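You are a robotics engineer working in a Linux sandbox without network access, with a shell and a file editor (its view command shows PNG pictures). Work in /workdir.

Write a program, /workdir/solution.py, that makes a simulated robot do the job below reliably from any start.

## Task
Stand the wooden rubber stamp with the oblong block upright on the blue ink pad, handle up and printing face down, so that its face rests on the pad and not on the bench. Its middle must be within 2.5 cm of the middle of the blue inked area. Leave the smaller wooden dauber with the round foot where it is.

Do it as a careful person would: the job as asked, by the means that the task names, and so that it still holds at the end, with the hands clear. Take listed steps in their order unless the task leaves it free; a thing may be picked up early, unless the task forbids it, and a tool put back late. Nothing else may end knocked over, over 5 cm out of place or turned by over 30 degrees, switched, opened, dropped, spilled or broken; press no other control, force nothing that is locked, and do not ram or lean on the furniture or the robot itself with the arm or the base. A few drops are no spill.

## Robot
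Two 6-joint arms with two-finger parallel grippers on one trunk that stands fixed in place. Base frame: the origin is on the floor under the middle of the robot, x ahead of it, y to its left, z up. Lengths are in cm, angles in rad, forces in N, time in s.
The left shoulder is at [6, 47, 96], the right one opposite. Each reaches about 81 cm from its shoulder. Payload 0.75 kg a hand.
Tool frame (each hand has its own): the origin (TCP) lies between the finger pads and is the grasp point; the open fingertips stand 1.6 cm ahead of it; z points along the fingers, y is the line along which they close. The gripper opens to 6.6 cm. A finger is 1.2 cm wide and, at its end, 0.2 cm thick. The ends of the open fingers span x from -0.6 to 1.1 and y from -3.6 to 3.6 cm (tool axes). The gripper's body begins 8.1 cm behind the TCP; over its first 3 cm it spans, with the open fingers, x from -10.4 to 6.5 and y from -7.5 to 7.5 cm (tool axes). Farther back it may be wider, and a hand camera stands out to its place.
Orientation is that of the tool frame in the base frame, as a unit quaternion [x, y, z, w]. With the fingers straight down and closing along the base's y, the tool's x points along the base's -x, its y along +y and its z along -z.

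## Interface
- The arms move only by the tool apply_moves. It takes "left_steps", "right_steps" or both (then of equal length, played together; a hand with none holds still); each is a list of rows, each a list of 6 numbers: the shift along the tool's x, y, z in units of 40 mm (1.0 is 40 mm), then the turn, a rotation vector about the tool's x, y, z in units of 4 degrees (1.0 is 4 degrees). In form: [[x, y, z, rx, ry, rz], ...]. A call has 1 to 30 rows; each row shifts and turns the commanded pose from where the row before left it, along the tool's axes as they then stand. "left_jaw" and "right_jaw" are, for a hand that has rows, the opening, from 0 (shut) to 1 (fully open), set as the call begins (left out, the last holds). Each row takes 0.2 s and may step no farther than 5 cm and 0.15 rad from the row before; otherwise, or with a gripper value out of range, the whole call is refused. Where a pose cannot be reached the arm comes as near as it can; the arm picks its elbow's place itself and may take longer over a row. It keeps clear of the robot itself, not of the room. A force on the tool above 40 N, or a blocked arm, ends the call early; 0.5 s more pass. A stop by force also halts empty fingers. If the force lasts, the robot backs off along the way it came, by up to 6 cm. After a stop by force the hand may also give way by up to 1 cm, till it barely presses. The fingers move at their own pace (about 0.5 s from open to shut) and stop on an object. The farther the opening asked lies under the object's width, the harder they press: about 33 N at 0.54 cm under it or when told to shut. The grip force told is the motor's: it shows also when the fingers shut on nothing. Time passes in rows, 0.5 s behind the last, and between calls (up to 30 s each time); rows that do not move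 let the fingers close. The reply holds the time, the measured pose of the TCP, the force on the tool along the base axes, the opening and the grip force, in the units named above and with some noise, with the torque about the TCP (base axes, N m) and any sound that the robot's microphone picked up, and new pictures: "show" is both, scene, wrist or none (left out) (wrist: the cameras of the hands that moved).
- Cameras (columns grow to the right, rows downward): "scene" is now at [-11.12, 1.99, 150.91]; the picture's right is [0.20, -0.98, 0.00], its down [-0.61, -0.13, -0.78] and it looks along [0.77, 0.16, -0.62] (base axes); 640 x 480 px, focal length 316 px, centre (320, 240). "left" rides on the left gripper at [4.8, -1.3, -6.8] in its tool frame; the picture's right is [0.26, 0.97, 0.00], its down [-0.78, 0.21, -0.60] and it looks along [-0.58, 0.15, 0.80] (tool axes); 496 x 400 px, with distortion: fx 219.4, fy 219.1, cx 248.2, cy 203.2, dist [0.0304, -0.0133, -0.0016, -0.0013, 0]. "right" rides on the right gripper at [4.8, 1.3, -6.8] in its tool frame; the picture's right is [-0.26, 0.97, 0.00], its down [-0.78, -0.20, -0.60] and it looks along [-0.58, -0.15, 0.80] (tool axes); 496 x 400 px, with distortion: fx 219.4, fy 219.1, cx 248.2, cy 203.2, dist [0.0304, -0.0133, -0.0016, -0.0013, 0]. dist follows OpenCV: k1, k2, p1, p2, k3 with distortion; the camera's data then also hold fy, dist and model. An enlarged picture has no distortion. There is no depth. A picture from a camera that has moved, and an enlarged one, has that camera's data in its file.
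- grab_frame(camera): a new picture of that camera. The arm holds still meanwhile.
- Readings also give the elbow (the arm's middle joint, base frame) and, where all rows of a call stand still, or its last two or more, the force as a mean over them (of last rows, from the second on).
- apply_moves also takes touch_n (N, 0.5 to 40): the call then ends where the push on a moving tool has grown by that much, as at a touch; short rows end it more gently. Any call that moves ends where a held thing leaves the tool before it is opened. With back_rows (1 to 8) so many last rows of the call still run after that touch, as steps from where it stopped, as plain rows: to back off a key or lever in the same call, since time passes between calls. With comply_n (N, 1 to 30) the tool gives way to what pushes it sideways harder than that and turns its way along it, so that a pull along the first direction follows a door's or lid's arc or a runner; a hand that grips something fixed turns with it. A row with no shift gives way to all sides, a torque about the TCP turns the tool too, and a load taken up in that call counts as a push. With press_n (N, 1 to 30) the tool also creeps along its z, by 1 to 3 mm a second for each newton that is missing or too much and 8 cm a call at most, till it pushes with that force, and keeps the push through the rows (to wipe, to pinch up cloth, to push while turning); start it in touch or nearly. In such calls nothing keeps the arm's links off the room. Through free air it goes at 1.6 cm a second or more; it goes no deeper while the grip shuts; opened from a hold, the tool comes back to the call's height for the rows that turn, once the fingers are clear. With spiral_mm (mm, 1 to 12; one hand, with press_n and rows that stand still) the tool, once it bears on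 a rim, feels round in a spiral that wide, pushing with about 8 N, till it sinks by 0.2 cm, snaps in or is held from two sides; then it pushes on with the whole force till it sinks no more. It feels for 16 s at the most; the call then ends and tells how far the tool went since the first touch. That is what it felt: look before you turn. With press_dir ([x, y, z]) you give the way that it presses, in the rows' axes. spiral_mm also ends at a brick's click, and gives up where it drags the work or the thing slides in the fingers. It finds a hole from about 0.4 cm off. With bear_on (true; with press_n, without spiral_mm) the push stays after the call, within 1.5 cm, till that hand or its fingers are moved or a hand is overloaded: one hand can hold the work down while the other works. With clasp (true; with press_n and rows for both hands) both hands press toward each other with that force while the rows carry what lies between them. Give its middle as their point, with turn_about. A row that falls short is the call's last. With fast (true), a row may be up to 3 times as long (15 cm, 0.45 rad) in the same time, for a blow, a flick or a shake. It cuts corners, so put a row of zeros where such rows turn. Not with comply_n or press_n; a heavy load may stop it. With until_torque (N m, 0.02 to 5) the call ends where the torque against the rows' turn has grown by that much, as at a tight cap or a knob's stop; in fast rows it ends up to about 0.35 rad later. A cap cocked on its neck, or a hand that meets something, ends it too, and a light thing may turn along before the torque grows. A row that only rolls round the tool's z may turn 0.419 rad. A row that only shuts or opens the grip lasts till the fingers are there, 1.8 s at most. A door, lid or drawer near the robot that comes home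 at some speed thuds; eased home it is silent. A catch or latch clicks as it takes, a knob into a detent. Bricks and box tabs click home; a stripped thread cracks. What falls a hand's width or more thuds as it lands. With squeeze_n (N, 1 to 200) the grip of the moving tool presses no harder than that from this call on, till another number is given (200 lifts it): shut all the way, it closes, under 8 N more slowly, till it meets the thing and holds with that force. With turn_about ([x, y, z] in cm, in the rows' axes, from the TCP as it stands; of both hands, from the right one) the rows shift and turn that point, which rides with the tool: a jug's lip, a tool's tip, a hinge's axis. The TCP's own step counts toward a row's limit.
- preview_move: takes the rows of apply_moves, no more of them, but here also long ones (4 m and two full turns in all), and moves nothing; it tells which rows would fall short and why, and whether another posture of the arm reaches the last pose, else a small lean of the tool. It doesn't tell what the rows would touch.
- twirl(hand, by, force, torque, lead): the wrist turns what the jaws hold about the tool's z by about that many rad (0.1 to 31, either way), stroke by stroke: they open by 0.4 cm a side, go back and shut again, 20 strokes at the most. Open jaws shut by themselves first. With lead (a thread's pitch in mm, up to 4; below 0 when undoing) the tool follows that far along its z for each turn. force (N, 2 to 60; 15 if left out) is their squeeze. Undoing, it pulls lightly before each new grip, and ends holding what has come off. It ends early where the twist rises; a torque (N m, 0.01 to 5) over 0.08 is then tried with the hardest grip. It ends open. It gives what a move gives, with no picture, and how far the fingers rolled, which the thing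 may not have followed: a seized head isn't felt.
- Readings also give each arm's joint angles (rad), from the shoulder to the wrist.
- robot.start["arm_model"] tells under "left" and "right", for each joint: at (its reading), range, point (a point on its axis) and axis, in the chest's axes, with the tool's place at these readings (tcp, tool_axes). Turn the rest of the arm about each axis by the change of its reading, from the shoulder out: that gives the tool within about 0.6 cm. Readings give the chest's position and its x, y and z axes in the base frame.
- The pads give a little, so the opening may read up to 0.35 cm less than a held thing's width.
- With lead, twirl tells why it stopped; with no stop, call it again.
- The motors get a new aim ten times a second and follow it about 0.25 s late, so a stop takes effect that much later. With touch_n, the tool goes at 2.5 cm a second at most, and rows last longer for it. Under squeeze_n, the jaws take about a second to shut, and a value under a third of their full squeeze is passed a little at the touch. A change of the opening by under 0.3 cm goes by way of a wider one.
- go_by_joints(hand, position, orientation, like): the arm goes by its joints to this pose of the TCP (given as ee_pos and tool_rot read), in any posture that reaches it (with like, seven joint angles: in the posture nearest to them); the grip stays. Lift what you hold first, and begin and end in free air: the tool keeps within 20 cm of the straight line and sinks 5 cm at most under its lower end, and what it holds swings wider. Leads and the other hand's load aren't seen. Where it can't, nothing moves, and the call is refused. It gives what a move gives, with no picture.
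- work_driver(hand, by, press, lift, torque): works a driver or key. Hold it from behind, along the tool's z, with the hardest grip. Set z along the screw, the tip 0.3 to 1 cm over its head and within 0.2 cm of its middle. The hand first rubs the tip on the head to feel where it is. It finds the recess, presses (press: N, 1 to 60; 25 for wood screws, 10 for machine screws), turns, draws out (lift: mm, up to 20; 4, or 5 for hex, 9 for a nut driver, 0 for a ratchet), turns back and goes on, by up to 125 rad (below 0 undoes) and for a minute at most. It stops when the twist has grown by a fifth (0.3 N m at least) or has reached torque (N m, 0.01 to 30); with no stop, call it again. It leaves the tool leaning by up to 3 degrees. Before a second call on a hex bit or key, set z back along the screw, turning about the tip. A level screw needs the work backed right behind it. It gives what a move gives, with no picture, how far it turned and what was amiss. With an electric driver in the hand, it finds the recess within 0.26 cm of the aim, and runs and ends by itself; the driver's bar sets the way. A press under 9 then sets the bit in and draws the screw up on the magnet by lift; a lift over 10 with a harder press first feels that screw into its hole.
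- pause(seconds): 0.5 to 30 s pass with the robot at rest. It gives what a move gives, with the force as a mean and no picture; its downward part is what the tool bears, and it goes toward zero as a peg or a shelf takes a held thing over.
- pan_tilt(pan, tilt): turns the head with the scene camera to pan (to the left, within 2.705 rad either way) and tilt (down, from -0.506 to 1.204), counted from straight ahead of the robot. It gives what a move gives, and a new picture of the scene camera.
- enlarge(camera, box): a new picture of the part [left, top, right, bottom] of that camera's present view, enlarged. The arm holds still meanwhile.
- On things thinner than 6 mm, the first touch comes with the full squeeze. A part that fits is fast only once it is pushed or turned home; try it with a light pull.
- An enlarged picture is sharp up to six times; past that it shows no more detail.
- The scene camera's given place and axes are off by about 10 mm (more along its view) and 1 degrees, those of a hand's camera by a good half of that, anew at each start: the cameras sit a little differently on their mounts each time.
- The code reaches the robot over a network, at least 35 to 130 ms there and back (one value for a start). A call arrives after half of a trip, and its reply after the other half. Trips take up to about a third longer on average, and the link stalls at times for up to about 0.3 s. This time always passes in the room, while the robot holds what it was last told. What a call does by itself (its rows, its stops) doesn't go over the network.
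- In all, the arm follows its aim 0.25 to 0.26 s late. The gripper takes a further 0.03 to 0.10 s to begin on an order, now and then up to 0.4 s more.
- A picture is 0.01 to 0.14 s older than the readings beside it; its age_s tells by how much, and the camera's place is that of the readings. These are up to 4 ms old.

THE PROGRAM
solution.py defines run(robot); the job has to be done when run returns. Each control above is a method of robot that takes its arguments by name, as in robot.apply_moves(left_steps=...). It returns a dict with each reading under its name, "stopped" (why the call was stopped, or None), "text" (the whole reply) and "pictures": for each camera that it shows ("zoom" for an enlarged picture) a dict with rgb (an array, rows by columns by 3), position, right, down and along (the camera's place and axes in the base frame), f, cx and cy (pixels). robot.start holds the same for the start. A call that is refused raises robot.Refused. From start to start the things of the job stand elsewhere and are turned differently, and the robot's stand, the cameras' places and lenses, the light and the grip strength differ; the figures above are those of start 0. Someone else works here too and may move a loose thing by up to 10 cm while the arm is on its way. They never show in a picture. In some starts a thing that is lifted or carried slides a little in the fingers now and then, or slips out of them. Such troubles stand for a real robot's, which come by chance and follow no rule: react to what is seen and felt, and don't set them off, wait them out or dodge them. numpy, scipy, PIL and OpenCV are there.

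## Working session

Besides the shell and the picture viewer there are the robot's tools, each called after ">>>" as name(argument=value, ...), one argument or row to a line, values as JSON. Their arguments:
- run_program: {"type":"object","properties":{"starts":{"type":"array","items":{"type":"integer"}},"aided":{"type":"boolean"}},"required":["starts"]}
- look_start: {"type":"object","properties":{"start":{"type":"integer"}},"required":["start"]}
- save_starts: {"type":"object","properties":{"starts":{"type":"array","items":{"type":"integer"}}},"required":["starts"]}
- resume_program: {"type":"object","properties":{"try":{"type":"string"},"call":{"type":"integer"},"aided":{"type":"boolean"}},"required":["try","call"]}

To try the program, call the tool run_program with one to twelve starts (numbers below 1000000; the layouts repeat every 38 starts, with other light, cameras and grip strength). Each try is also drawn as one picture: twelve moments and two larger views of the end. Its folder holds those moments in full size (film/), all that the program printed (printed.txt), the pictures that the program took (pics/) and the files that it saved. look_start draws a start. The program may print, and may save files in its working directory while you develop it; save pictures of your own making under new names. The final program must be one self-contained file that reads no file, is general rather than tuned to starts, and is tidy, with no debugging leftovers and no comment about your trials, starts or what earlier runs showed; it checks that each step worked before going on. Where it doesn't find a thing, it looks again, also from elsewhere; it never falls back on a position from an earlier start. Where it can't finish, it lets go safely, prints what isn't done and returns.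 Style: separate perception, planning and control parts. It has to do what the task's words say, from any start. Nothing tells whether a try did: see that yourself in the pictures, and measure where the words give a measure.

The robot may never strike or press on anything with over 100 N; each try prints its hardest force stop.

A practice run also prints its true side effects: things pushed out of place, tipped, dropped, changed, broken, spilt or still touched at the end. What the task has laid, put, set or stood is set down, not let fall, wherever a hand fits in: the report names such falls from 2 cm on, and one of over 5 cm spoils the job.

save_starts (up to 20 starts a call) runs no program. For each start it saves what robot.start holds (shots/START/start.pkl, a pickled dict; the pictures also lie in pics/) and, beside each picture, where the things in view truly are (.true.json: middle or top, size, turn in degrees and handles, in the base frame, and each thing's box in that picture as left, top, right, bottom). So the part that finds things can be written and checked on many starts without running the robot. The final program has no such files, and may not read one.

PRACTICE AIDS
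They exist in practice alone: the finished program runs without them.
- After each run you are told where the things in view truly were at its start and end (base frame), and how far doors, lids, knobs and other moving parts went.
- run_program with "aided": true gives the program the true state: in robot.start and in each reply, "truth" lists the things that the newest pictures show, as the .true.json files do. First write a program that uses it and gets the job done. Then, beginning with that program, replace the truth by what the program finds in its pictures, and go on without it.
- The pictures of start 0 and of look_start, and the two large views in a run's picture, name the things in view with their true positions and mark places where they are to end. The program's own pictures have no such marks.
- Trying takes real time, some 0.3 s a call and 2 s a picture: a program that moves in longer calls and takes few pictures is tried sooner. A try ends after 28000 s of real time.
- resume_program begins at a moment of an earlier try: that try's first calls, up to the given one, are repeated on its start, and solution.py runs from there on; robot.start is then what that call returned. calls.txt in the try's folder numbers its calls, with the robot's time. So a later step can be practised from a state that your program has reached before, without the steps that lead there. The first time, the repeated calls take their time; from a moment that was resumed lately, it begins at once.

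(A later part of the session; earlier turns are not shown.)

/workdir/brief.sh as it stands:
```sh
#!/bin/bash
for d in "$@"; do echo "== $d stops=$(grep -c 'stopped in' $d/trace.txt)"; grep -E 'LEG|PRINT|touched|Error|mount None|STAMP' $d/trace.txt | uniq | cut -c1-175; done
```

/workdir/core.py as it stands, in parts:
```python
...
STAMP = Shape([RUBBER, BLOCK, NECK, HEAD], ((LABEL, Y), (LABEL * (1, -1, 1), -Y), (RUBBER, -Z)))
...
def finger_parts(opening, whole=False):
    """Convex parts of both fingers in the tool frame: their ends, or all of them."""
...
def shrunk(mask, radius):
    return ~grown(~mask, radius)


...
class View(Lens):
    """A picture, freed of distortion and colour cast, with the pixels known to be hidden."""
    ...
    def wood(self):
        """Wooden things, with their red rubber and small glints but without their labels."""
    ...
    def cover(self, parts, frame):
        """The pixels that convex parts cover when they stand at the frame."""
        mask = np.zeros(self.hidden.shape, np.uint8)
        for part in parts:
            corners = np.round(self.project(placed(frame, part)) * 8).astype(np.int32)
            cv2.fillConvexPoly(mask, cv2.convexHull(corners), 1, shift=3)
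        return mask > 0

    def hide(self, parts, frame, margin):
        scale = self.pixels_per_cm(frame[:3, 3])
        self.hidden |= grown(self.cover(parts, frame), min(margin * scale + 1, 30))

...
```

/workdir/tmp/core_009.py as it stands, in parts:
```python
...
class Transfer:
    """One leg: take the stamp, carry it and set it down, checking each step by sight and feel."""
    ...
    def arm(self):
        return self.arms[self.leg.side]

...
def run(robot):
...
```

```bash
cd /workdir && ./brief.sh runs/009_*
```

```text
== runs/009_start0 stops=0
  STAMP match 0.932 mid [63.81 10.02 84.42] yaw -0 tilt 90 roll -0
  LEG left knob cost 0.9 (grasp 0.4) open 5.2 [63.76 12.55 84.92] az-75 dip42 roll0 -> PAD [57.87 34.37 90.62] az-70 dip46 roll158 [0.2s]
  LEG left knob cost 0.7 (grasp 0.2) open 5.2 [63.78 12.56 84.92] az-80 dip42 roll0 -> PAD [57.85 34.35 90.63] az-65 dip48 roll165 [0.2s]
    touched at -0.13
  STAMP match 0.854 mid [58.75 34.99 87.81] yaw 47 tilt 7 roll 6
PRINT Done: the stamp stands on the pad, 1.3 cm from the middle of the ink.
== runs/009_start1 stops=0
  STAMP match 0.932 mid [59.48 -2.89 87.71] yaw 62 tilt 93 roll 3
  LEG right knob cost 3.0 (grasp 1.5) open 5.2 [56.95 -1.77 88.22] az-3 dip38 roll-0 -> PAD [59.11 -4.24 92.6 ] az5 dip43 roll145 [0.9s]
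  LEG right knob cost 3.1 (grasp 1.5) open 5.2 [56.95 -1.77 88.22] az-3 dip38 roll-0 -> PAD [59.11 -4.24 92.6 ] az5 dip43 roll145 [0.8s]
    touched at -0.29
  STAMP match 0.885 mid [59.8  -4.23 89.98] yaw 120 tilt 4 roll 1
PRINT Done: the stamp stands on the pad, 0.2 cm from the middle of the ink.
== runs/009_start11 stops=0
  STAMP match 0.916 mid [64.1  -6.   87.38] yaw -1 tilt 90 roll 0
  LEG right block cost 5.1 (grasp 0.3) open 4.2 [61.31 -9.05 87.9 ] az4 dip42 roll-0 -> relay [62.17 -7.03 87.9 ] az30 dip42 roll-0 [0.5s]
  LEG right block cost 5.3 (grasp 0.3) open 4.2 [61.31 -9.05 87.9 ] az4 dip42 roll-0 -> relay [63.24 -7.11 87.9 ] az45 dip42 roll-0 [0.4s]
PRINT Starting over: no place is within reach with this hold.
    touched at 0.12
  STAMP match 0.939 mid [63.14 -3.11 87.36] yaw 25 tilt 90 roll 0
  LEG left knob cost 1.7 (grasp 0.4) open 5.2 [61.98 -0.82 87.85] az-50 dip38 roll0 -> PAD [64.36 11.84 93.6 ] az-16 dip50 roll156 [0.2s]
  LEG left knob cost 3.1 (grasp 0.7) open 5.2 [61.95 -0.82 87.83] az-45 dip35 roll0 -> PAD [64.37 11.87 93.62] az-24 dip51 roll147 [0.2s]
    touched at 0.81
  STAMP match 0.909 mid [65.36 11.01 91.11] yaw 90 tilt 2 roll 1
PRINT Done: the stamp stands on the pad, 1.0 cm from the middle of the ink.
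== runs/009_start13 stops=0
  STAMP match 0.925 mid [67.23 -5.33 86.8 ] yaw 1 tilt 87 roll -1
  LEG right block cost 4.9 (grasp 0.7) open 4.2 [64.56 -8.53 87.59] az9 dip39 roll4 -> relay [ 66.23 -55.13  87.44] az45 dip38 roll-0 [0.3s]
  LEG right block cost 4.7 (grasp 0.7) open 4.2 [64.56 -8.53 87.59] az9 dip39 roll4 -> relay [ 66.23 -55.13  87.44] az45 dip38 roll-0 [0.3s]
PRINT Starting over: the stamp is not where it was.
  STAMP match 0.924 mid [67.22 -5.3  86.8 ] yaw 1 tilt 87 roll -1
  LEG right block cost 6.0 (grasp 0.7) open 4.2 [64.57 -8.51 87.58] az9 dip42 roll4 -> relay [ 66.25 -55.11  87.45] az45 dip42 roll-0 [0.3s]
  LEG right block cost 5.9 (grasp 0.7) open 4.2 [64.57 -8.51 87.58] az9 dip42 roll4 -> relay [ 66.25 -55.11  87.45] az45 dip42 roll-0 [0.4s]
PRINT Starting over: the stamp is not where it was.
  STAMP match 0.923 mid [67.25 -5.31 86.78] yaw 1 tilt 86 roll -1
  LEG right block cost 7.3 (grasp 2.0) open 4.2 [64.16 -8.55 88.22] az4 dip36 roll4 -> relay [ 65.93 -55.43  88.08] az45 dip35 roll-0 [0.4s]
PRINT Starting over: the stamp is not where it was.
  STAMP match 0.922 mid [67.2  -5.31 86.82] yaw 1 tilt 87 roll -1
  LEG right block cost 7.8 (grasp 0.3) open 4.2 [64.55 -8.49 87.23] az9 dip43 roll4 -> relay [ 66.24 -55.11  87.08] az45 dip42 roll-0 [0.4s]
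PRINT Starting over: the stamp is not where it was.
  STAMP match 0.923 mid [67.22 -5.31 86.81] yaw 1 tilt 86 roll -0
  LEG right block cost 9.1 (grasp 2.0) open 4.2 [64.12 -8.54 88.23] az3 dip35 roll4 -> relay [ 65.93 -55.43  88.11] az45 dip35 roll-0 [0.4s]
  LEG right knob cost 9.1 (grasp 2.7) open 5.2 [66.84 -3.61 87.84] az61 dip42 roll0 -> relay [ 62.21 -52.39  87.48] az73 dip44 roll-3 [0.4s]
  LEG right block cost 9.3 (grasp 2.0) open 4.2 [64.12 -8.54 88.23] az3 dip35 roll4 -> relay [ 65.93 -55.43  88.11] az45 dip35 roll-0 [0.3s]
PRINT Starting over: the stamp is not where it was.
  STAMP match 0.924 mid [67.24 -5.31 86.8 ] yaw 1 tilt 87 roll -1
  LEG right block cost 9.7 (grasp 0.3) open 4.2 [64.59 -8.49 87.2 ] az9 dip43 roll4 -> relay [ 66.24 -55.11  87.04] az45 dip42 roll-0 [0.4s]
  LEG right knob cost 9.1 (grasp 2.7) open 5.2 [66.86 -3.61 87.82] az61 dip42 roll0 -> relay [ 62.2  -52.4   87.46] az73 dip44 roll-3 [0.4s]
  LEG right block cost 9.8 (grasp 0.3) open 4.2 [64.59 -8.49 87.2 ] az9 dip43 roll4 -> relay [ 66.24 -55.11  87.04] az45 dip42 roll-0 [0.3s]
PRINT Starting over: the stamp is not where it was.
  STAMP match 0.926 mid [67.22 -5.31 86.81] yaw 1 tilt 87 roll -1
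  LEG right knob cost 10.0 (grasp 3.2) open 5.2 [66.76 -3.63 87.78] az56 dip38 roll0 -> relay [ 62.13 -52.44  87.42] az68 dip40 roll-3 [0.3s]
  LEG right knob cost 9.9 (grasp 3.2) open 5.2 [66.76 -3.63 87.78] az56 dip38 roll0 -> relay [ 62.13 -52.44  87.42] az68 dip40 roll-3 [0.4s]
    touched at 0.27
  STAMP match 0.958 mid [ 64.15 -55.32  86.58] yaw 15 tilt 90 roll -0
  LEG right knob cost 0.3 (grasp 0.1) open 5.2 [ 63.48 -52.9   87.1 ] az-70 dip46 roll-0 -> PAD [59.26 -2.93 92.76] az24 dip44 roll173 [0.2s]
  LEG right knob cost 0.1 (grasp 0.1) open 5.2 [ 63.48 -52.87  87.08] az-75 dip42 roll0 -> PAD [59.28 -2.94 92.8 ] az29 dip49 roll-180 [0.2s]
PRINT Starting over: the stamp is not where it was.
  STAMP match 0.949 mid [ 66.22 -61.61  86.59] yaw 15 tilt 90 roll 0
  LEG right knob cost 1.6 (grasp 0.1) open 5.2 [ 65.56 -59.2   87.11] az-75 dip46 roll-0 -> PAD [59.25 -2.91 92.76] az24 dip45 roll-180 [0.4s]
  LEG right knob cost 1.6 (grasp 0.1) open 5.2 [ 65.56 -59.2   87.11] az-75 dip46 roll-0 -> PAD [59.24 -2.87 92.76] az19 dip45 roll-180 [0.3s]
PRINT Starting over: no place is within reach with this hold.
    touched at 0.63
  STAMP match 0.952 mid [62.44 -1.73 87.79] yaw -247 tilt 75 roll -1
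  LEG right knob cost 3.6 (grasp 0.0) open 5.2 [60.35 -2.6  88.74] az23 dip50 roll0 -> PAD [59.34 -2.9  92.63] az28 dip55 roll-180 [0.6s]
  LEG right knob cost 5.0 (grasp 0.0) open 5.2 [60.35 -2.6  88.74] az23 dip50 roll0 -> PAD [59.34 -2.9  92.63] az28 dip55 roll-180 [0.6s]
PRINT Starting over: the stamp is not where it was.
  STAMP match 0.949 mid [62.43 -1.73 87.81] yaw -247 tilt 75 roll -1
  LEG right knob cost 5.3 (grasp 1.3) open 5.2 [59.86 -2.79 89.36] az23 dip50 roll-0 -> PAD [58.92 -3.12 93.29] az27 dip55 roll-180 [0.6s]
PRINT Starting over: the stamp sits oddly in the fingers.
    touched at 1.34
  STAMP match 0.944 mid [ 67.48 -47.61  86.54] yaw -239 tilt 90 roll 0
  LEG right knob cost 4.2 (grasp 1.5) open 5.2 [ 65.29 -48.82  87.35] az6 dip60 roll0 -> PAD [58.85 -2.89 92.72] az17 dip27 roll-152 [0.3s]
  LEG right knob cost 4.2 (grasp 1.5) open 5.2 [ 65.38 -48.99  87.35] az56 dip60 roll-0 -> PAD [58.87 -2.97 92.72] az10 dip27 roll152 [0.3s]
    touched at 0.47
  STAMP match 0.913 mid [59.58 -3.02 90.3 ] yaw 113 tilt 4 roll -0
PRINT Done: the stamp stands on the pad, 0.3 cm from the middle of the ink.
== runs/009_start14 stops=1
  STAMP match 0.914 mid [57.08 -4.9  88.54] yaw 1 tilt 82 roll 11
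  LEG left knob cost 4.2 (grasp 2.0) open 5.2 [56.87 -2.41 89.33] az-54 dip38 roll0 -> PAD [56.77 -2.23 93.75] az-42 dip47 roll124 [0.9s]
  LEG left knob cost 4.6 (grasp 2.0) open 5.2 [56.89 -2.43 89.35] az-54 dip42 roll-0 -> PAD [56.75 -2.24 93.73] az-37 dip44 roll128 [0.6s]
    touched at -0.31
  STAMP match 0.899 mid [57.77 -2.03 91.27] yaw 73 tilt 3 roll -0
PRINT Done: the stamp stands on the pad, 0.4 cm from the middle of the ink.
== runs/009_start16 stops=0
  mount None
  STAMP match 0.928 mid [ 59.6  -14.97  87.95] yaw -5 tilt 86 roll -1
  LEG right knob cost 5.4 (grasp 0.9) open 5.2 [ 59.73 -12.89  88.89] az70 dip60 roll0 -> relay [ 59.38 -51.97  88.5 ] az87 dip63 roll-4 [0.3s]
  LEG right knob cost 4.8 (grasp 0.5) open 5.2 [ 59.77 -12.9   88.89] az80 dip60 roll0 -> relay [ 60.03 -50.12  88.51] az-97 dip63 roll-3 [0.3s]
PRINT Starting over: the stamp is not where it was.
  STAMP match 0.924 mid [ 59.63 -14.96  87.94] yaw -5 tilt 86 roll -1
  LEG right knob cost 6.4 (grasp 0.5) open 5.2 [ 59.79 -12.89  88.87] az80 dip60 roll-0 -> relay [ 60.04 -50.12  88.51] az-98 dip63 roll-3 [0.4s]
  LEG right knob cost 6.3 (grasp 0.5) open 5.2 [ 59.79 -12.89  88.87] az80 dip60 roll-0 -> relay [ 60.04 -50.12  88.51] az-98 dip63 roll-3 [0.4s]
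PRINT Starting over: the stamp is not where it was.
  STAMP match 0.923 mid [ 59.6  -14.95  87.96] yaw -5 tilt 86 roll -1
  LEG right knob cost 8.0 (grasp 0.9) open 5.2 [ 59.7  -12.94  88.87] az70 dip55 roll0 -> relay [ 59.38 -52.04  88.48] az87 dip58 roll-3 [0.4s]
  LEG right knob cost 7.7 (grasp 0.5) open 5.2 [ 59.77 -12.96  88.87] az85 dip55 roll-0 -> relay [ 59.48 -49.98  88.49] az-107 dip58 roll-2 [0.5s]
PRINT Starting over: the stamp is not where it was.
  STAMP match 0.927 mid [ 59.62 -14.95  87.95] yaw -5 tilt 86 roll -1
  LEG right knob cost 8.5 (grasp 0.4) open 5.2 [ 59.86 -12.56  88.62] az70 dip80 roll0 -> relay [ 58.77 -50.1   88.22] az-149 dip82 roll-15 [0.4s]
  LEG right knob cost 8.7 (grasp 2.5) open 5.2 [ 59.68 -12.84  88.88] az50 dip60 roll0 -> relay [ 58.37 -49.58  88.5 ] az95 dip62 roll-6 [0.4s]
PRINT Starting over: the stamp slipped out of the fingers.
  STAMP match 0.924 mid [ 60.07 -14.44  87.9 ] yaw -8 tilt 86 roll -0
  LEG right knob cost 10.5 (grasp 0.1) open 5.2 [ 60.36 -12.24  88.6 ] az77 dip60 roll-0 -> relay [ 60.01 -50.26  88.21] az-96 dip64 roll-1 [0.3s]
  LEG right knob cost 10.5 (grasp 0.1) open 5.2 [ 60.36 -12.24  88.6 ] az77 dip60 roll-0 -> relay [ 60.01 -50.26  88.21] az-96 dip64 roll-1 [0.4s]
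    touched at -0.72
  STAMP match 0.913 mid [ 60.03 -47.93  87.62] yaw -178 tilt 90 roll -0
  LEG right knob cost 0.5 (grasp 0.2) open 5.2 [ 60.1  -50.43  88.13] az82 dip46 roll0 -> PAD [52.53 -5.01 93.79] az-8 dip44 roll-166 [0.3s]
    touched at -0.36
  STAMP match 0.901 mid [52.83 -5.59 91.36] yaw 77 tilt 3 roll -1
PRINT Done: the stamp stands on the pad, 0.5 cm from the middle of the ink.
== runs/009_start18 stops=24
  STAMP match 0.920 mid [70.16 -2.37 86.72] yaw -0 tilt 90 roll -0
  LEG right block cost 8.3 (grasp 1.7) open 4.2 [67.03 -5.6  87.52] az15 dip38 roll0 -> relay [62.95 -7.4  87.52] az45 dip38 roll-0 [0.3s]
  LEG right block cost 8.7 (grasp 2.0) open 4.2 [67.09 -5.64 87.57] az20 dip42 roll0 -> relay [62.98 -7.37 87.56] az45 dip42 roll-0 [0.3s]
PRINT Starting over: the stamp is not where it was.
  STAMP match 0.918 mid [70.17 -2.37 86.71] yaw -0 tilt 90 roll -0
  LEG right block cost 10.1 (grasp 2.0) open 4.2 [67.09 -5.64 87.55] az20 dip42 roll0 -> relay [62.98 -7.37 87.55] az45 dip42 roll-0 [0.3s]
  LEG right block cost 10.0 (grasp 2.0) open 4.2 [67.09 -5.64 87.55] az20 dip42 roll0 -> relay [62.98 -7.37 87.55] az45 dip42 roll-0 [0.3s]
PRINT Starting over: the stamp is not where it was.
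  STAMP match 0.919 mid [70.14 -2.37 86.73] yaw -0 tilt 90 roll 0
  LEG right block cost 10.8 (grasp 2.8) open 4.2 [67.07 -5.65 88.38] az20 dip42 roll0 -> relay [62.99 -7.37 88.38] az45 dip42 roll-0 [0.3s]
  LEG right block cost 10.9 (grasp 2.8) open 4.2 [67.07 -5.65 88.38] az20 dip42 roll0 -> relay [62.99 -7.37 88.38] az45 dip42 roll-0 [0.3s]
PRINT Starting over: the stamp is not where it was.
  STAMP match 0.919 mid [70.15 -2.37 86.72] yaw -0 tilt 89 roll -0
  LEG right block cost 12.2 (grasp 1.0) open 4.2 [67.43 -5.51 87.24] az20 dip42 roll0 -> relay [63.24 -7.11 87.23] az45 dip42 roll-0 [0.3s]
  LEG right block cost 12.1 (grasp 1.0) open 4.2 [67.43 -5.51 87.24] az20 dip42 roll0 -> relay [63.24 -7.11 87.23] az45 dip42 roll-0 [0.4s]
PRINT Starting over: the stamp is not where it was.
  STAMP match 0.918 mid [70.19 -2.37 86.69] yaw -0 tilt 89 roll -0
  LEG right block cost 12.7 (grasp 2.8) open 4.2 [67.11 -5.64 88.34] az20 dip42 roll0 -> relay [62.99 -7.37 88.35] az45 dip42 roll-0 [0.3s]
PRINT Starting over: the stamp is not where it was.
  STAMP match 0.919 mid [70.16 -2.37 86.71] yaw -0 tilt 90 roll 0
  LEG right block cost 13.9 (grasp 1.0) open 4.2 [67.43 -5.51 87.23] az20 dip42 roll0 -> relay [63.24 -7.11 87.23] az45 dip42 roll-0 [0.3s]
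  LEG right block cost 14.0 (grasp 1.0) open 4.2 [67.43 -5.51 87.23] az20 dip42 roll0 -> relay [63.24 -7.11 87.23] az45 dip42 roll-0 [0.3s]
PRINT Starting over: the stamp is not where it was.
  STAMP match 0.918 mid [70.19 -2.38 86.7 ] yaw -0 tilt 90 roll -0
  LEG right block cost 14.6 (grasp 2.8) open 4.2 [67.11 -5.65 88.35] az20 dip42 roll0 -> relay [62.99 -7.37 88.35] az45 dip42 roll-0 [0.3s]
  LEG right block cost 14.5 (grasp 2.8) open 4.2 [67.11 -5.65 88.35] az20 dip42 roll0 -> relay [62.99 -7.37 88.35] az45 dip42 roll-0 [0.3s]
PRINT Starting over: the stamp is not where it was.
  STAMP match 0.919 mid [70.17 -2.37 86.7 ] yaw -0 tilt 90 roll 0
  LEG right block cost 15.5 (grasp 1.0) open 4.2 [67.45 -5.51 87.22] az20 dip42 roll-0 -> relay [63.24 -7.11 87.22] az45 dip42 roll-0 [0.3s]
  LEG right block cost 15.6 (grasp 1.0) open 4.2 [67.45 -5.51 87.22] az20 dip42 roll-0 -> relay [63.24 -7.11 87.22] az45 dip42 roll-0 [0.3s]
PRINT Starting over: the stamp is not where it was.
  STAMP match 0.919 mid [70.16 -2.37 86.71] yaw -0 tilt 90 roll -0
  LEG right block cost 16.4 (grasp 2.8) open 4.2 [67.08 -5.65 88.36] az20 dip42 roll0 -> relay [62.99 -7.37 88.37] az45 dip42 roll-0 [0.3s]
  LEG right block cost 16.5 (grasp 2.8) open 4.2 [67.08 -5.65 88.36] az20 dip42 roll0 -> relay [62.99 -7.37 88.37] az45 dip42 roll-0 [0.3s]
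PRINT Starting over: the stamp is not where it was.
  STAMP match 0.919 mid [70.21 -2.37 86.68] yaw -0 tilt 90 roll 0
  LEG right block cost 17.5 (grasp 0.4) open 4.2 [67.43 -5.49 87.16] az10 dip35 roll-0 -> relay [61.12 -6.69 87.18] az15 dip35 roll0 [0.3s]
  LEG right block cost 17.2 (grasp 0.7) open 4.2 [67.47 -5.5  87.2 ] az15 dip42 roll0 -> relay [63.24 -7.11 87.21] az45 dip42 roll-0 [0.3s]
PRINT Starting over: the stamp is not where it was.
  STAMP match 0.920 mid [70.15 -2.37 86.72] yaw -0 tilt 89 roll 0
  LEG right block cost 18.1 (grasp 2.2) open 4.2 [66.94 -5.56 88.26] az10 dip32 roll-0 -> relay [60.7  -6.81 88.25] az15 dip32 roll0 [0.3s]
  LEG right block cost 18.1 (grasp 2.1) open 4.2 [66.93 -5.5  88.26] az5 dip32 roll-0 -> relay [60.7  -6.81 88.25] az15 dip32 roll0 [0.3s]
    touched at 0.12
  STAMP match 0.923 mid [62.93 -2.73 86.72] yaw 12 tilt 89 roll 0
  LEG left knob cost 3.1 (grasp 1.1) open 5.2 [62.29 -0.3  87.22] az-53 dip42 roll0 -> PAD [67.   15.83 92.9 ] az-58 dip43 roll145 [0.4s]
  LEG left knob cost 1.8 (grasp 0.4) open 5.2 [62.31 -0.24 87.2 ] az-63 dip38 roll0 -> PAD [67.03 15.83 92.95] az-56 dip50 roll156 [0.3s]
    touched at 1.65
  STAMP match 0.895 mid [66.6  16.28 89.69] yaw 42 tilt 4 roll -3
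PRINT Done: the stamp stands on the pad, 1.0 cm from the middle of the ink.
== runs/009_start2 stops=0
  STAMP match 0.937 mid [54.18 11.91 87.33] yaw -9 tilt 93 roll 16
  LEG right block cost 27.2 (grasp 3.9) open 4.2 [50.35  9.19 88.3 ] az13 dip33 roll-13 -> relay [ 62.19 -33.75  88.46] az75 dip46 roll0 [0.4s]
PRINT Starting over: the stamp is not where it was.
  STAMP match 0.937 mid [54.17 11.9  87.33] yaw -9 tilt 93 roll 17
  LEG left knob cost 0.1 (grasp 0.1) open 5.2 [54.58 14.44 87.69] az-99 dip38 roll0 -> PAD [61.74 12.41 92.97] az-18 dip49 roll180 [0.2s]
    touched at 1.13
  STAMP match 0.888 mid [61.68 12.99 90.5 ] yaw 52 tilt 3 roll -1
PRINT Done: the stamp stands on the pad, 0.9 cm from the middle of the ink.
== runs/009_start27 stops=0
  STAMP match 0.929 mid [63.28 -5.31 85.78] yaw -5 tilt 90 roll 0
  LEG left knob cost 6.5 (grasp 3.8) open 5.2 [63.01 -2.38 86.59] az-55 dip35 roll-0 -> PAD [64.11  7.54 92.35] az-34 dip39 roll124 [0.2s]
  LEG left knob cost 4.8 (grasp 3.1) open 5.2 [63.17 -2.61 86.45] az-55 dip38 roll-0 -> PAD [64.26  7.26 92.13] az-20 dip38 roll126 [0.2s]
    touched at -0.25
  STAMP match 0.862 mid [64.7   7.35 89.5 ] yaw 93 tilt 3 roll 0
PRINT Done: the stamp stands on the pad, 0.4 cm from the middle of the ink.
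== runs/009_start3 stops=1
  STAMP match 0.931 mid [61.18  5.15 85.48] yaw 17 tilt 90 roll -2
  LEG left knob cost 2.9 (grasp 1.4) open 5.2 [60.22  7.9  86.41] az-63 dip46 roll0 -> PAD [67.16 16.93 91.99] az-17 dip43 roll166 [0.6s]
  LEG left knob cost 2.8 (grasp 1.3) open 5.2 [60.25  7.99 86.37] az-68 dip42 roll0 -> PAD [67.2  16.87 92.06] az-13 dip48 roll173 [0.4s]
    touched at 0.72
  STAMP match 0.888 mid [67.85 18.03 89.25] yaw 72 tilt 4 roll 1
  LEG left knob cost 0.0 (grasp 0.0) open 5.2 [67.8  17.93 91.86] az9 dip26 roll0 -> PAD [67.83 16.73 91.73] az-59 dip23 roll-3 [0.2s]
PRINT Starting over: the stamp is not where it was.
  STAMP match 0.886 mid [67.83 18.03 89.27] yaw 72 tilt 4 roll 1
PRINT Done: the stamp stands on the pad, 1.5 cm from the middle of the ink.
== runs/009_start4 stops=0
  STAMP match 0.927 mid [62.06 -7.85 88.42] yaw -0 tilt 90 roll -0
  LEG right block cost 4.0 (grasp 0.2) open 4.2 [ 59.33 -10.91  88.95] az-0 dip46 roll-0 -> relay [ 60.26 -10.09  88.96] az45 dip46 roll0 [0.5s]
  LEG right block cost 4.0 (grasp 0.2) open 4.2 [ 59.33 -10.91  88.95] az-0 dip46 roll-0 -> relay [ 60.26 -10.09  88.96] az45 dip46 roll0 [0.4s]
PRINT Starting over: the stamp is not where it was.
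  STAMP match 0.927 mid [62.01 -7.85 88.47] yaw -1 tilt 90 roll -0
  LEG right block cost 5.5 (grasp 1.1) open 4.2 [ 59.33 -10.92  89.83] az4 dip55 roll-0 -> relay [ 60.31 -10.05  89.82] az45 dip55 roll0 [0.6s]
  LEG right block cost 5.5 (grasp 1.1) open 4.2 [ 59.33 -10.92  89.83] az4 dip55 roll-0 -> relay [ 60.31 -10.05  89.82] az45 dip55 roll0 [0.5s]
    touched at 0.35
  STAMP match 0.949 mid [56.87 -6.03 88.45] yaw 30 tilt 89 roll 0
  LEG left knob cost 0.4 (grasp 0.1) open 5.2 [55.57 -3.85 88.95] az-55 dip42 roll0 -> PAD [58.09 15.45 94.66] az-63 dip48 roll172 [0.2s]
    touched at -1.19
  STAMP match 0.901 mid [58.56 15.25 91.97] yaw 38 tilt 4 roll -2
PRINT Done: the stamp stands on the pad, 0.3 cm from the middle of the ink.
== runs/009_start7 stops=0
  STAMP match 0.906 mid [57.78 11.76 85.47] yaw -39 tilt 90 roll -0
  LEG left knob cost 2.7 (grasp 2.0) open 5.2 [59.24 13.72 86.  ] az-94 dip50 roll0 -> PAD [57.34 22.5  91.59] az23 dip32 roll137 [0.4s]
  LEG left block cost 3.9 (grasp 0.2) open 4.2 [53.77 11.04 86.02] az-39 dip50 roll0 -> relay [55.21 35.33 86.02] az15 dip50 roll0 [0.4s]
  LEG left block cost 4.0 (grasp 0.2) open 4.2 [53.77 11.04 86.02] az-39 dip50 roll0 -> relay [56.22 35.   86.02] az30 dip50 roll-0 [0.4s]
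PRINT Starting over: no place is within reach with this hold.
    touched at -0.48
  STAMP match 0.906 mid [55.81 37.51 86.02] yaw 7 tilt 104 roll 14
  LEG left knob cost 0.3 (grasp 0.1) open 5.2 [55.52 39.96 85.94] az-83 dip42 roll0 -> PAD [59.68 29.73 91.58] az46 dip34 roll180 [0.2s]
    touched at -0.49
  STAMP match 0.873 mid [59.94 30.67 89.33] yaw 122 tilt 5 roll 2
PRINT Done: the stamp stands on the pad, 0.6 cm from the middle of the ink.
```

```bash
cd /workdir && cat > tmp/replay.py <<'E'
"""replay logged runs with the core that made them; dump the inputs of every hand-camera fit"""
import sys,pickle,importlib,os,numpy as np
sys.path.insert(0,'/workdir/tmp')
import core_009 as core
class Fake:
    class Refused(Exception): pass
    def __init__(s,log): s.log=log;s.start=log[0][2];s.k=0;s.last=None
    def __getattr__(s,n):
        def g(**kw):
            s.k+=1
            while s.log[s.k][0]!=n: assert s.log[s.k][0]=='enlarge',(s.k,n,s.log[s.k][0]);s.k+=1
            s.last=s.log[s.k][2];return s.last
        return g
out=[]
def rec(self,kind,**kw):
    r=self.arm.robot;pic=r.last['pictures'][self.leg.side]
    out.append(dict(run=name,call=r.k,kind=kind,pic=pic,mount=self.arm.mount,opening=self.arm.opening,tool=self.arm.tool,reading=self.arm.reading,side=self.leg.side,pad=self.scene.pad,stamp=self.scene.stamp,pinch=self.leg.grasp.pinch,truth=r.last.get('truth'),heights=self.scene.bench.heights,**kw))
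o_sight=core.Transfer.sight
def sight(self,name_,shape,frame,anchor,view,mask,shift,trust):
    rec(self,name_,shift=shift,trust=trust,ok=False);o_sight(self,name_,shape,frame,anchor,view,mask,shift,trust);out[-1]['ok']=True
core.Transfer.sight=sight
o_ch=core.Transfer.check_hold
def ch(self):
    h=self.held
    try: return o_ch(self)
    finally: rec(self,'held',held=h,after=self.held)
core.Transfer.check_hold=ch
for d in sys.argv[1:]:
    name=os.path.basename(d);out=[]
    try: core.run(Fake(pickle.load(open(d+'/log.pkl','rb'))))
    except Exception as e: print('ERR',repr(e))
    pickle.dump(out,open('/workdir/fits/%s.pkl'%name,'wb'));print(name,len(out))
E
mkdir -p fits; (python tmp/replay.py runs/009_start{0,1,11,13,14,16} > tmp/r1.txt & python tmp/replay.py runs/009_start{18,2,27,3,4,7} > tmp/r2.txt; wait); grep -E 'ERR|009' tmp/r?.txt
```

```text
tmp/r1.txt:009_start0 12
tmp/r1.txt:009_start1 12
tmp/r1.txt:009_start11 20
tmp/r1.txt:009_start13 71
tmp/r1.txt:009_start14 14
tmp/r1.txt:009_start16 40
tmp/r2.txt:009_start18 66
tmp/r2.txt:009_start2 10
tmp/r2.txt:009_start27 9
tmp/r2.txt:009_start3 10
tmp/r2.txt:009_start4 24
tmp/r2.txt:009_start7 17
```

View /workdir/tmp/a.png

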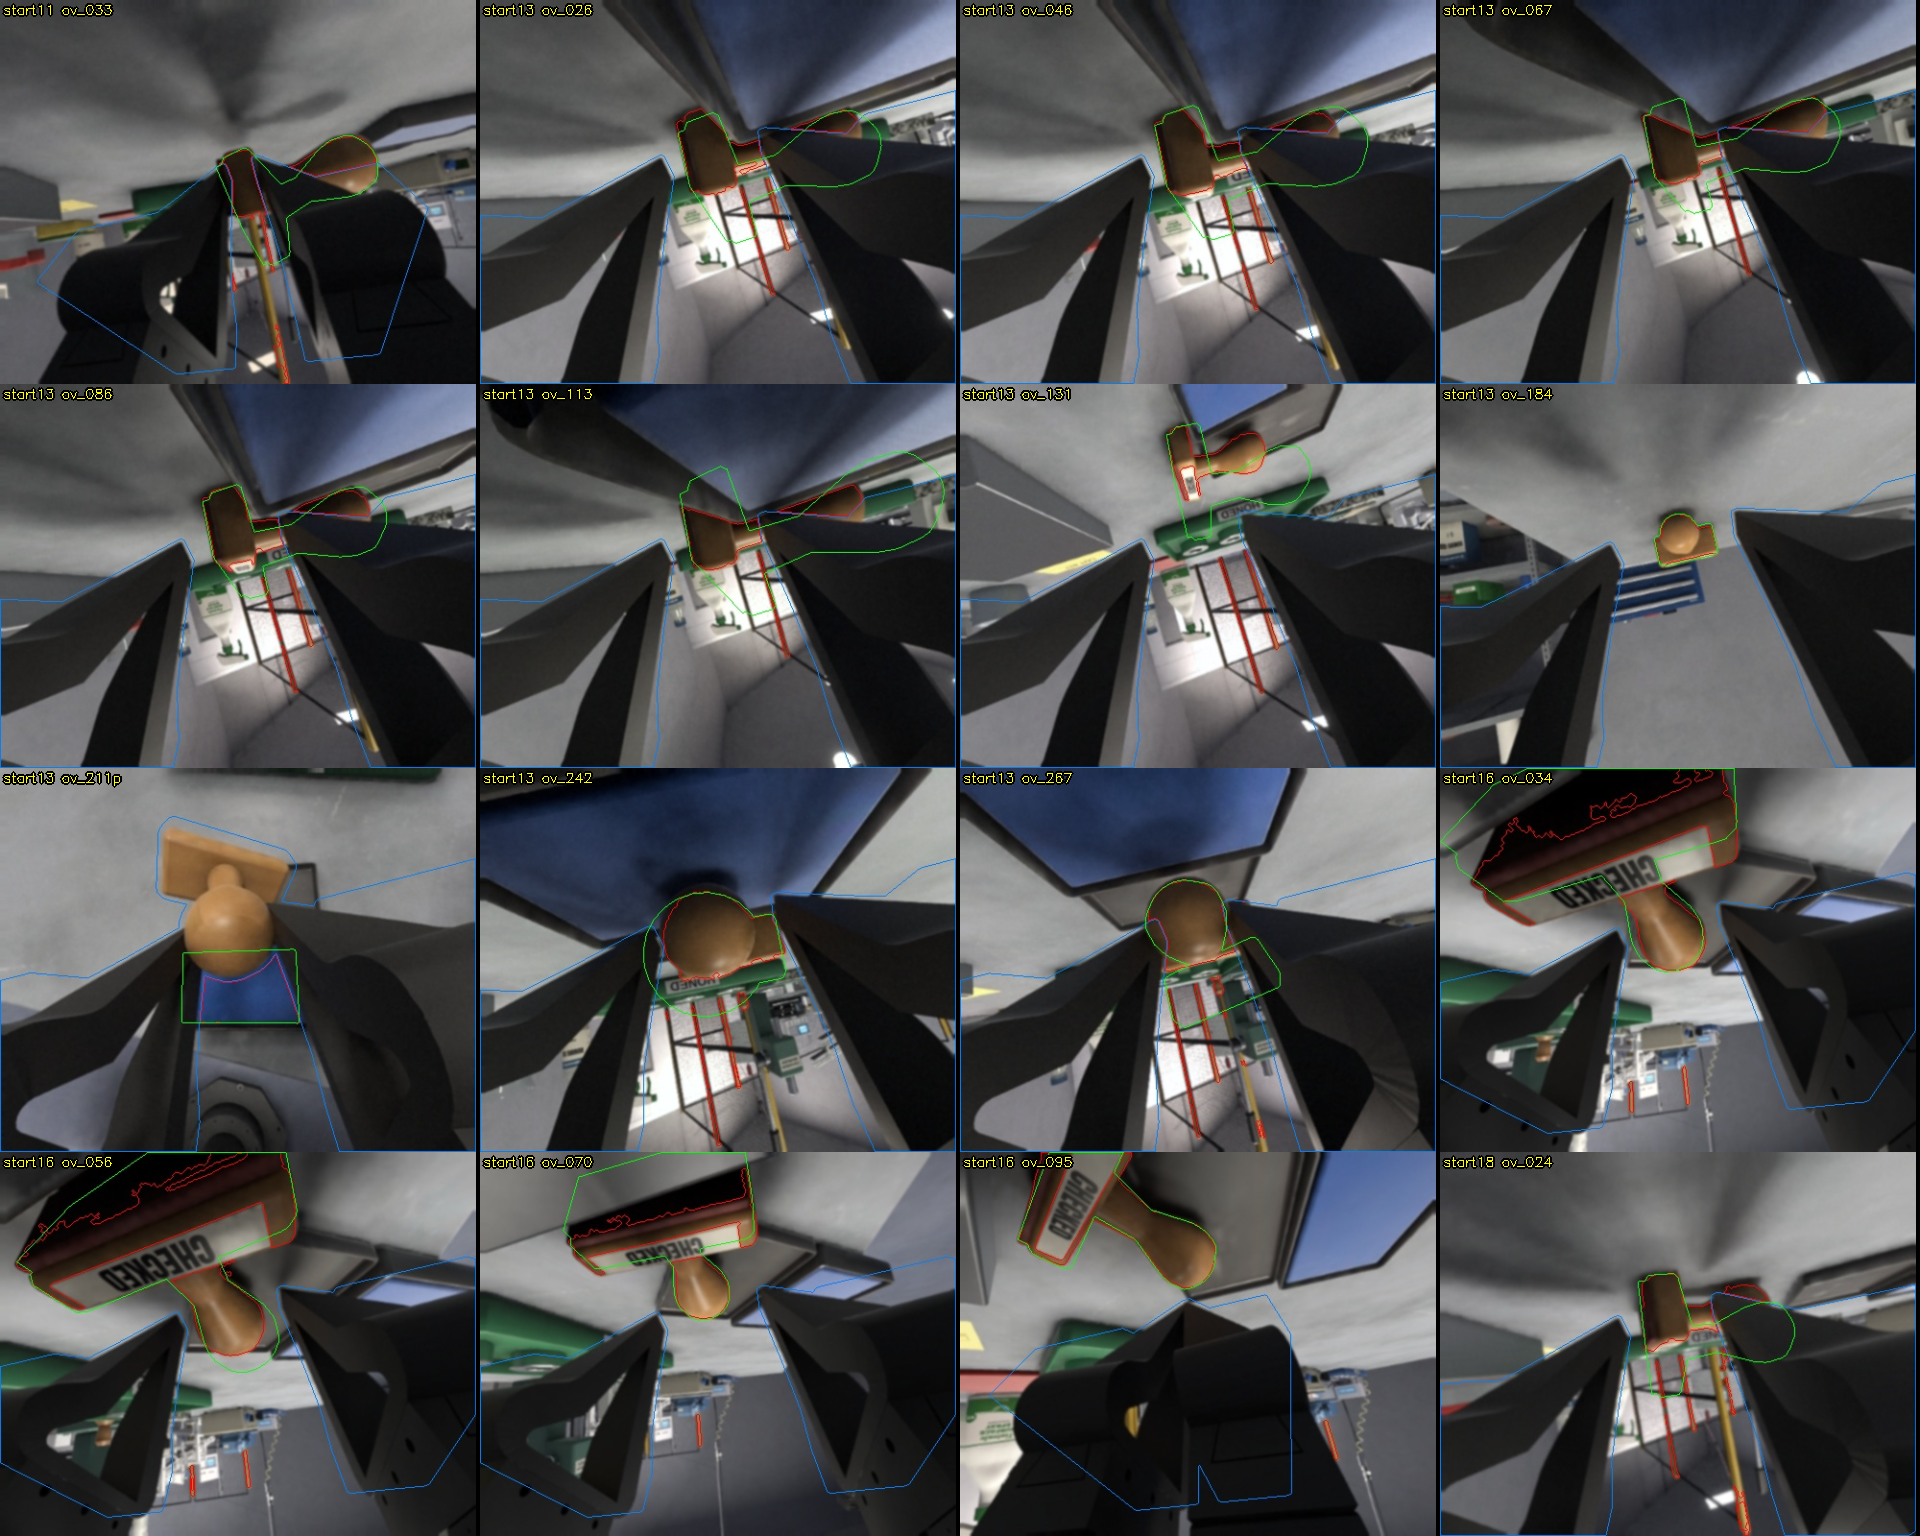

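```bash
cd /workdir && cat > tmp/u1.py <<'E'
import sys,pickle,glob,numpy as np,cv2
sys.path.insert(0,'/workdir')
from core import *
sel=[('11',33),('13',26),('13',131),('13',242),('16',34),('18',24),('4',None),('7',None)]
ims=[]
for s,c in sel:
    D=pickle.load(open('fits/009_start%s.pkl'%s,'rb'))
    d=[d for d in D if d['call']==c or (c is None and d['kind']=='stamp' and d['shift']==1)][-1 if c else 3]
    v=View(d['pic'],d['mount'])
    r,g,b=np.log(v.image+6).transpose(2,0,1);w=r-b;h=(r-g)/np.maximum(w,.05)
    col=cv2.applyColorMap(np.clip((h-0.1)/0.5*255,0,255).astype(np.uint8),cv2.COLORMAP_JET)
    im=np.clip(v.image[...,::-1],0,255).astype(np.uint8);im[w>0.27]=col[w>0.27]
    bar=cv2.applyColorMap(np.tile(np.linspace(0,255,250).astype(np.uint8),(8,1)),cv2.COLORMAP_JET);bar[:,::50]=0;im[-8:,:250]=bar
    ims.append(im);print(s,d['call'],v.cast)
cv2.imwrite('tmp/a.png',np.vstack([np.hstack(ims[:4]),np.hstack(ims[4:])]))
E
python tmp/u1.py
```

```text
11 33 [0.9412564  0.98336387 1.0748212 ]
13 26 [1.0049368  0.99740946 0.9973869 ]
13 131 [1.0076342 1.0005662 0.9894779]
13 242 [1.0067623  0.98773366 0.99348974]
16 34 [0.97750014 0.99597573 1.0245277 ]
18 24 [1.0016267 0.9964154 1.00155  ]
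4 26 [0.91588223 1.002792   1.0807757 ]
7 58 [0.95104325 0.9880905  1.0592134 ]
```

View /workdir/tmp/a.png

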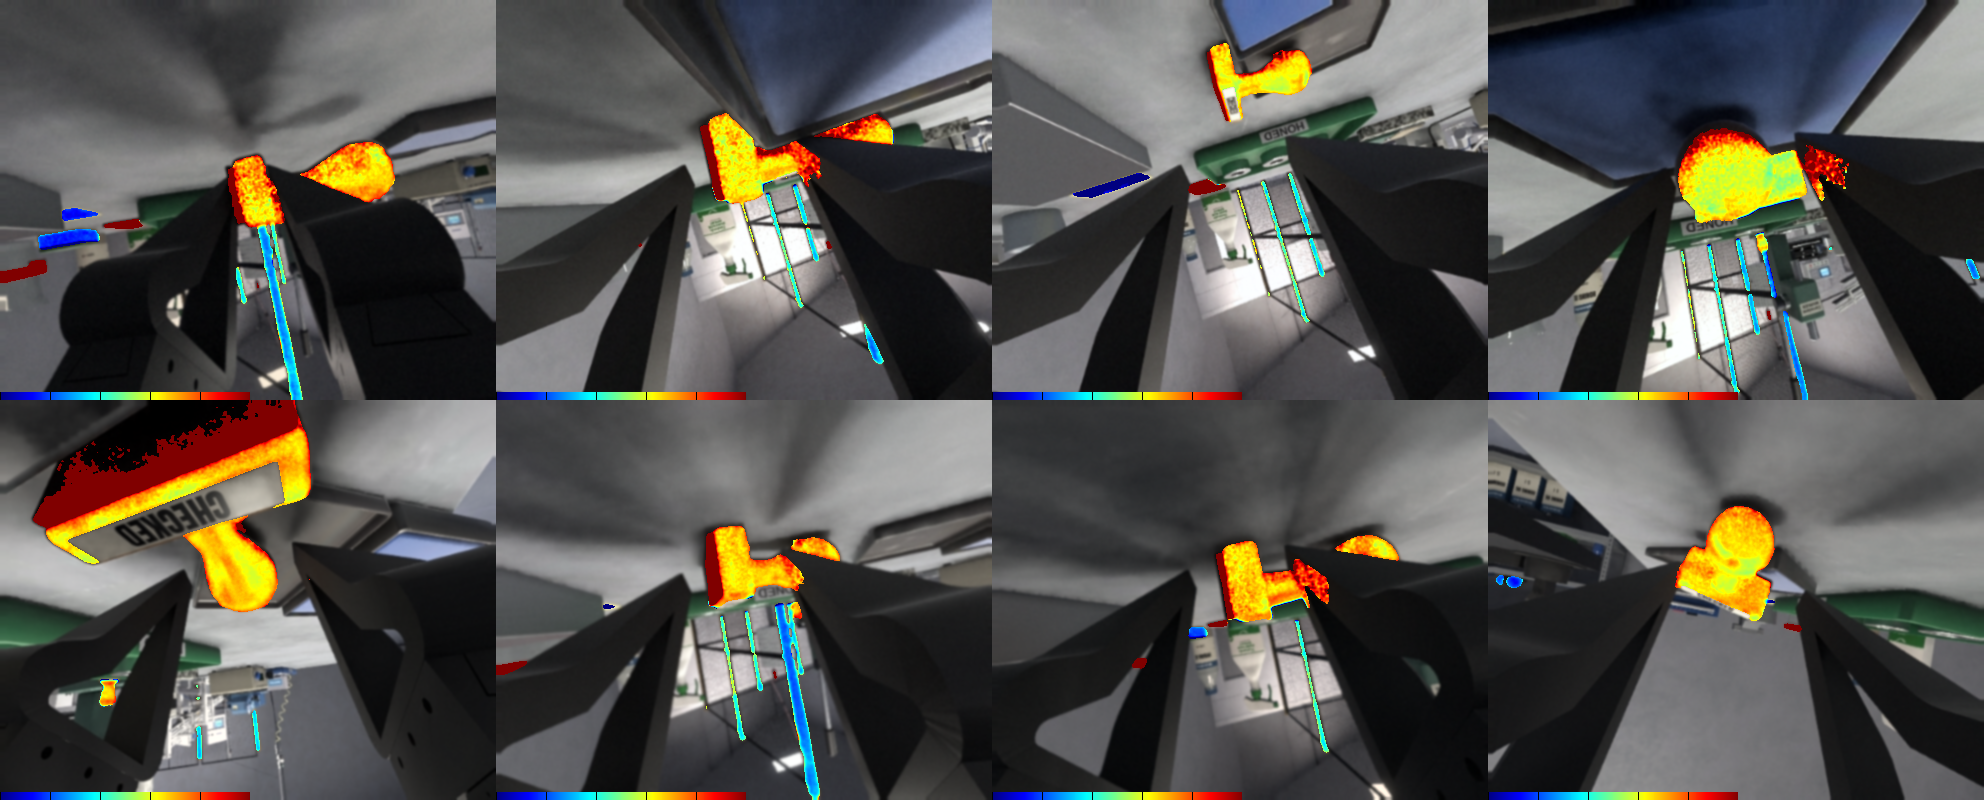

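```bash
cd /workdir && cat > tmp/u2.py <<'E'
import sys,pickle,glob,numpy as np,cv2
sys.path.insert(0,'/workdir')
from core import *
np.set_printoptions(precision=2,suppress=True,linewidth=200)
for f in sorted(glob.glob('fits/*.pkl')):
    out=[]
    for d in pickle.load(open(f,'rb')):
        if d['kind']!='held' or d['after'] is None or d['after'] is d['held']: continue
        v=View(d['pic'],d['mount']);v.hide(finger_parts(d['opening'],True),np.eye(4),0.1)
        m=shrunk(v.cover(STAMP.parts,d['after'])&v.wood(),2)
        r,g,b=np.log(v.image+6).transpose(2,0,1);w=r-b;h=(r-g)/np.maximum(w,.05)
        out.append(np.percentile(h[m],[1,5,50]))
    print(f,np.min(out,0),np.median(out,0))
E
python tmp/u2.py
```

```text
fits/009_start0.pkl [0.37 0.38 0.4 ] [0.37 0.38 0.4 ]
fits/009_start1.pkl [0.38 0.38 0.41] [0.38 0.38 0.41]
fits/009_start11.pkl [0.38 0.39 0.42] [0.39 0.4  0.44]
fits/009_start13.pkl [0.36 0.38 0.4 ] [0.38 0.39 0.42]
fits/009_start14.pkl [0.37 0.38 0.42] [0.37 0.38 0.42]
fits/009_start16.pkl [0.37 0.38 0.4 ] [0.38 0.39 0.47]
fits/009_start18.pkl [0.36 0.38 0.4 ] [0.37 0.39 0.42]
fits/009_start2.pkl [0.37 0.39 0.41] [0.39 0.4  0.42]
fits/009_start27.pkl [0.36 0.38 0.41] [0.36 0.38 0.41]
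fits/009_start3.pkl [0.39 0.4  0.42] [0.39 0.41 0.43]
fits/009_start4.pkl [0.37 0.39 0.41] [0.38 0.39 0.44]
fits/009_start7.pkl [0.37 0.38 0.41] [0.38 0.4  0.45]
```

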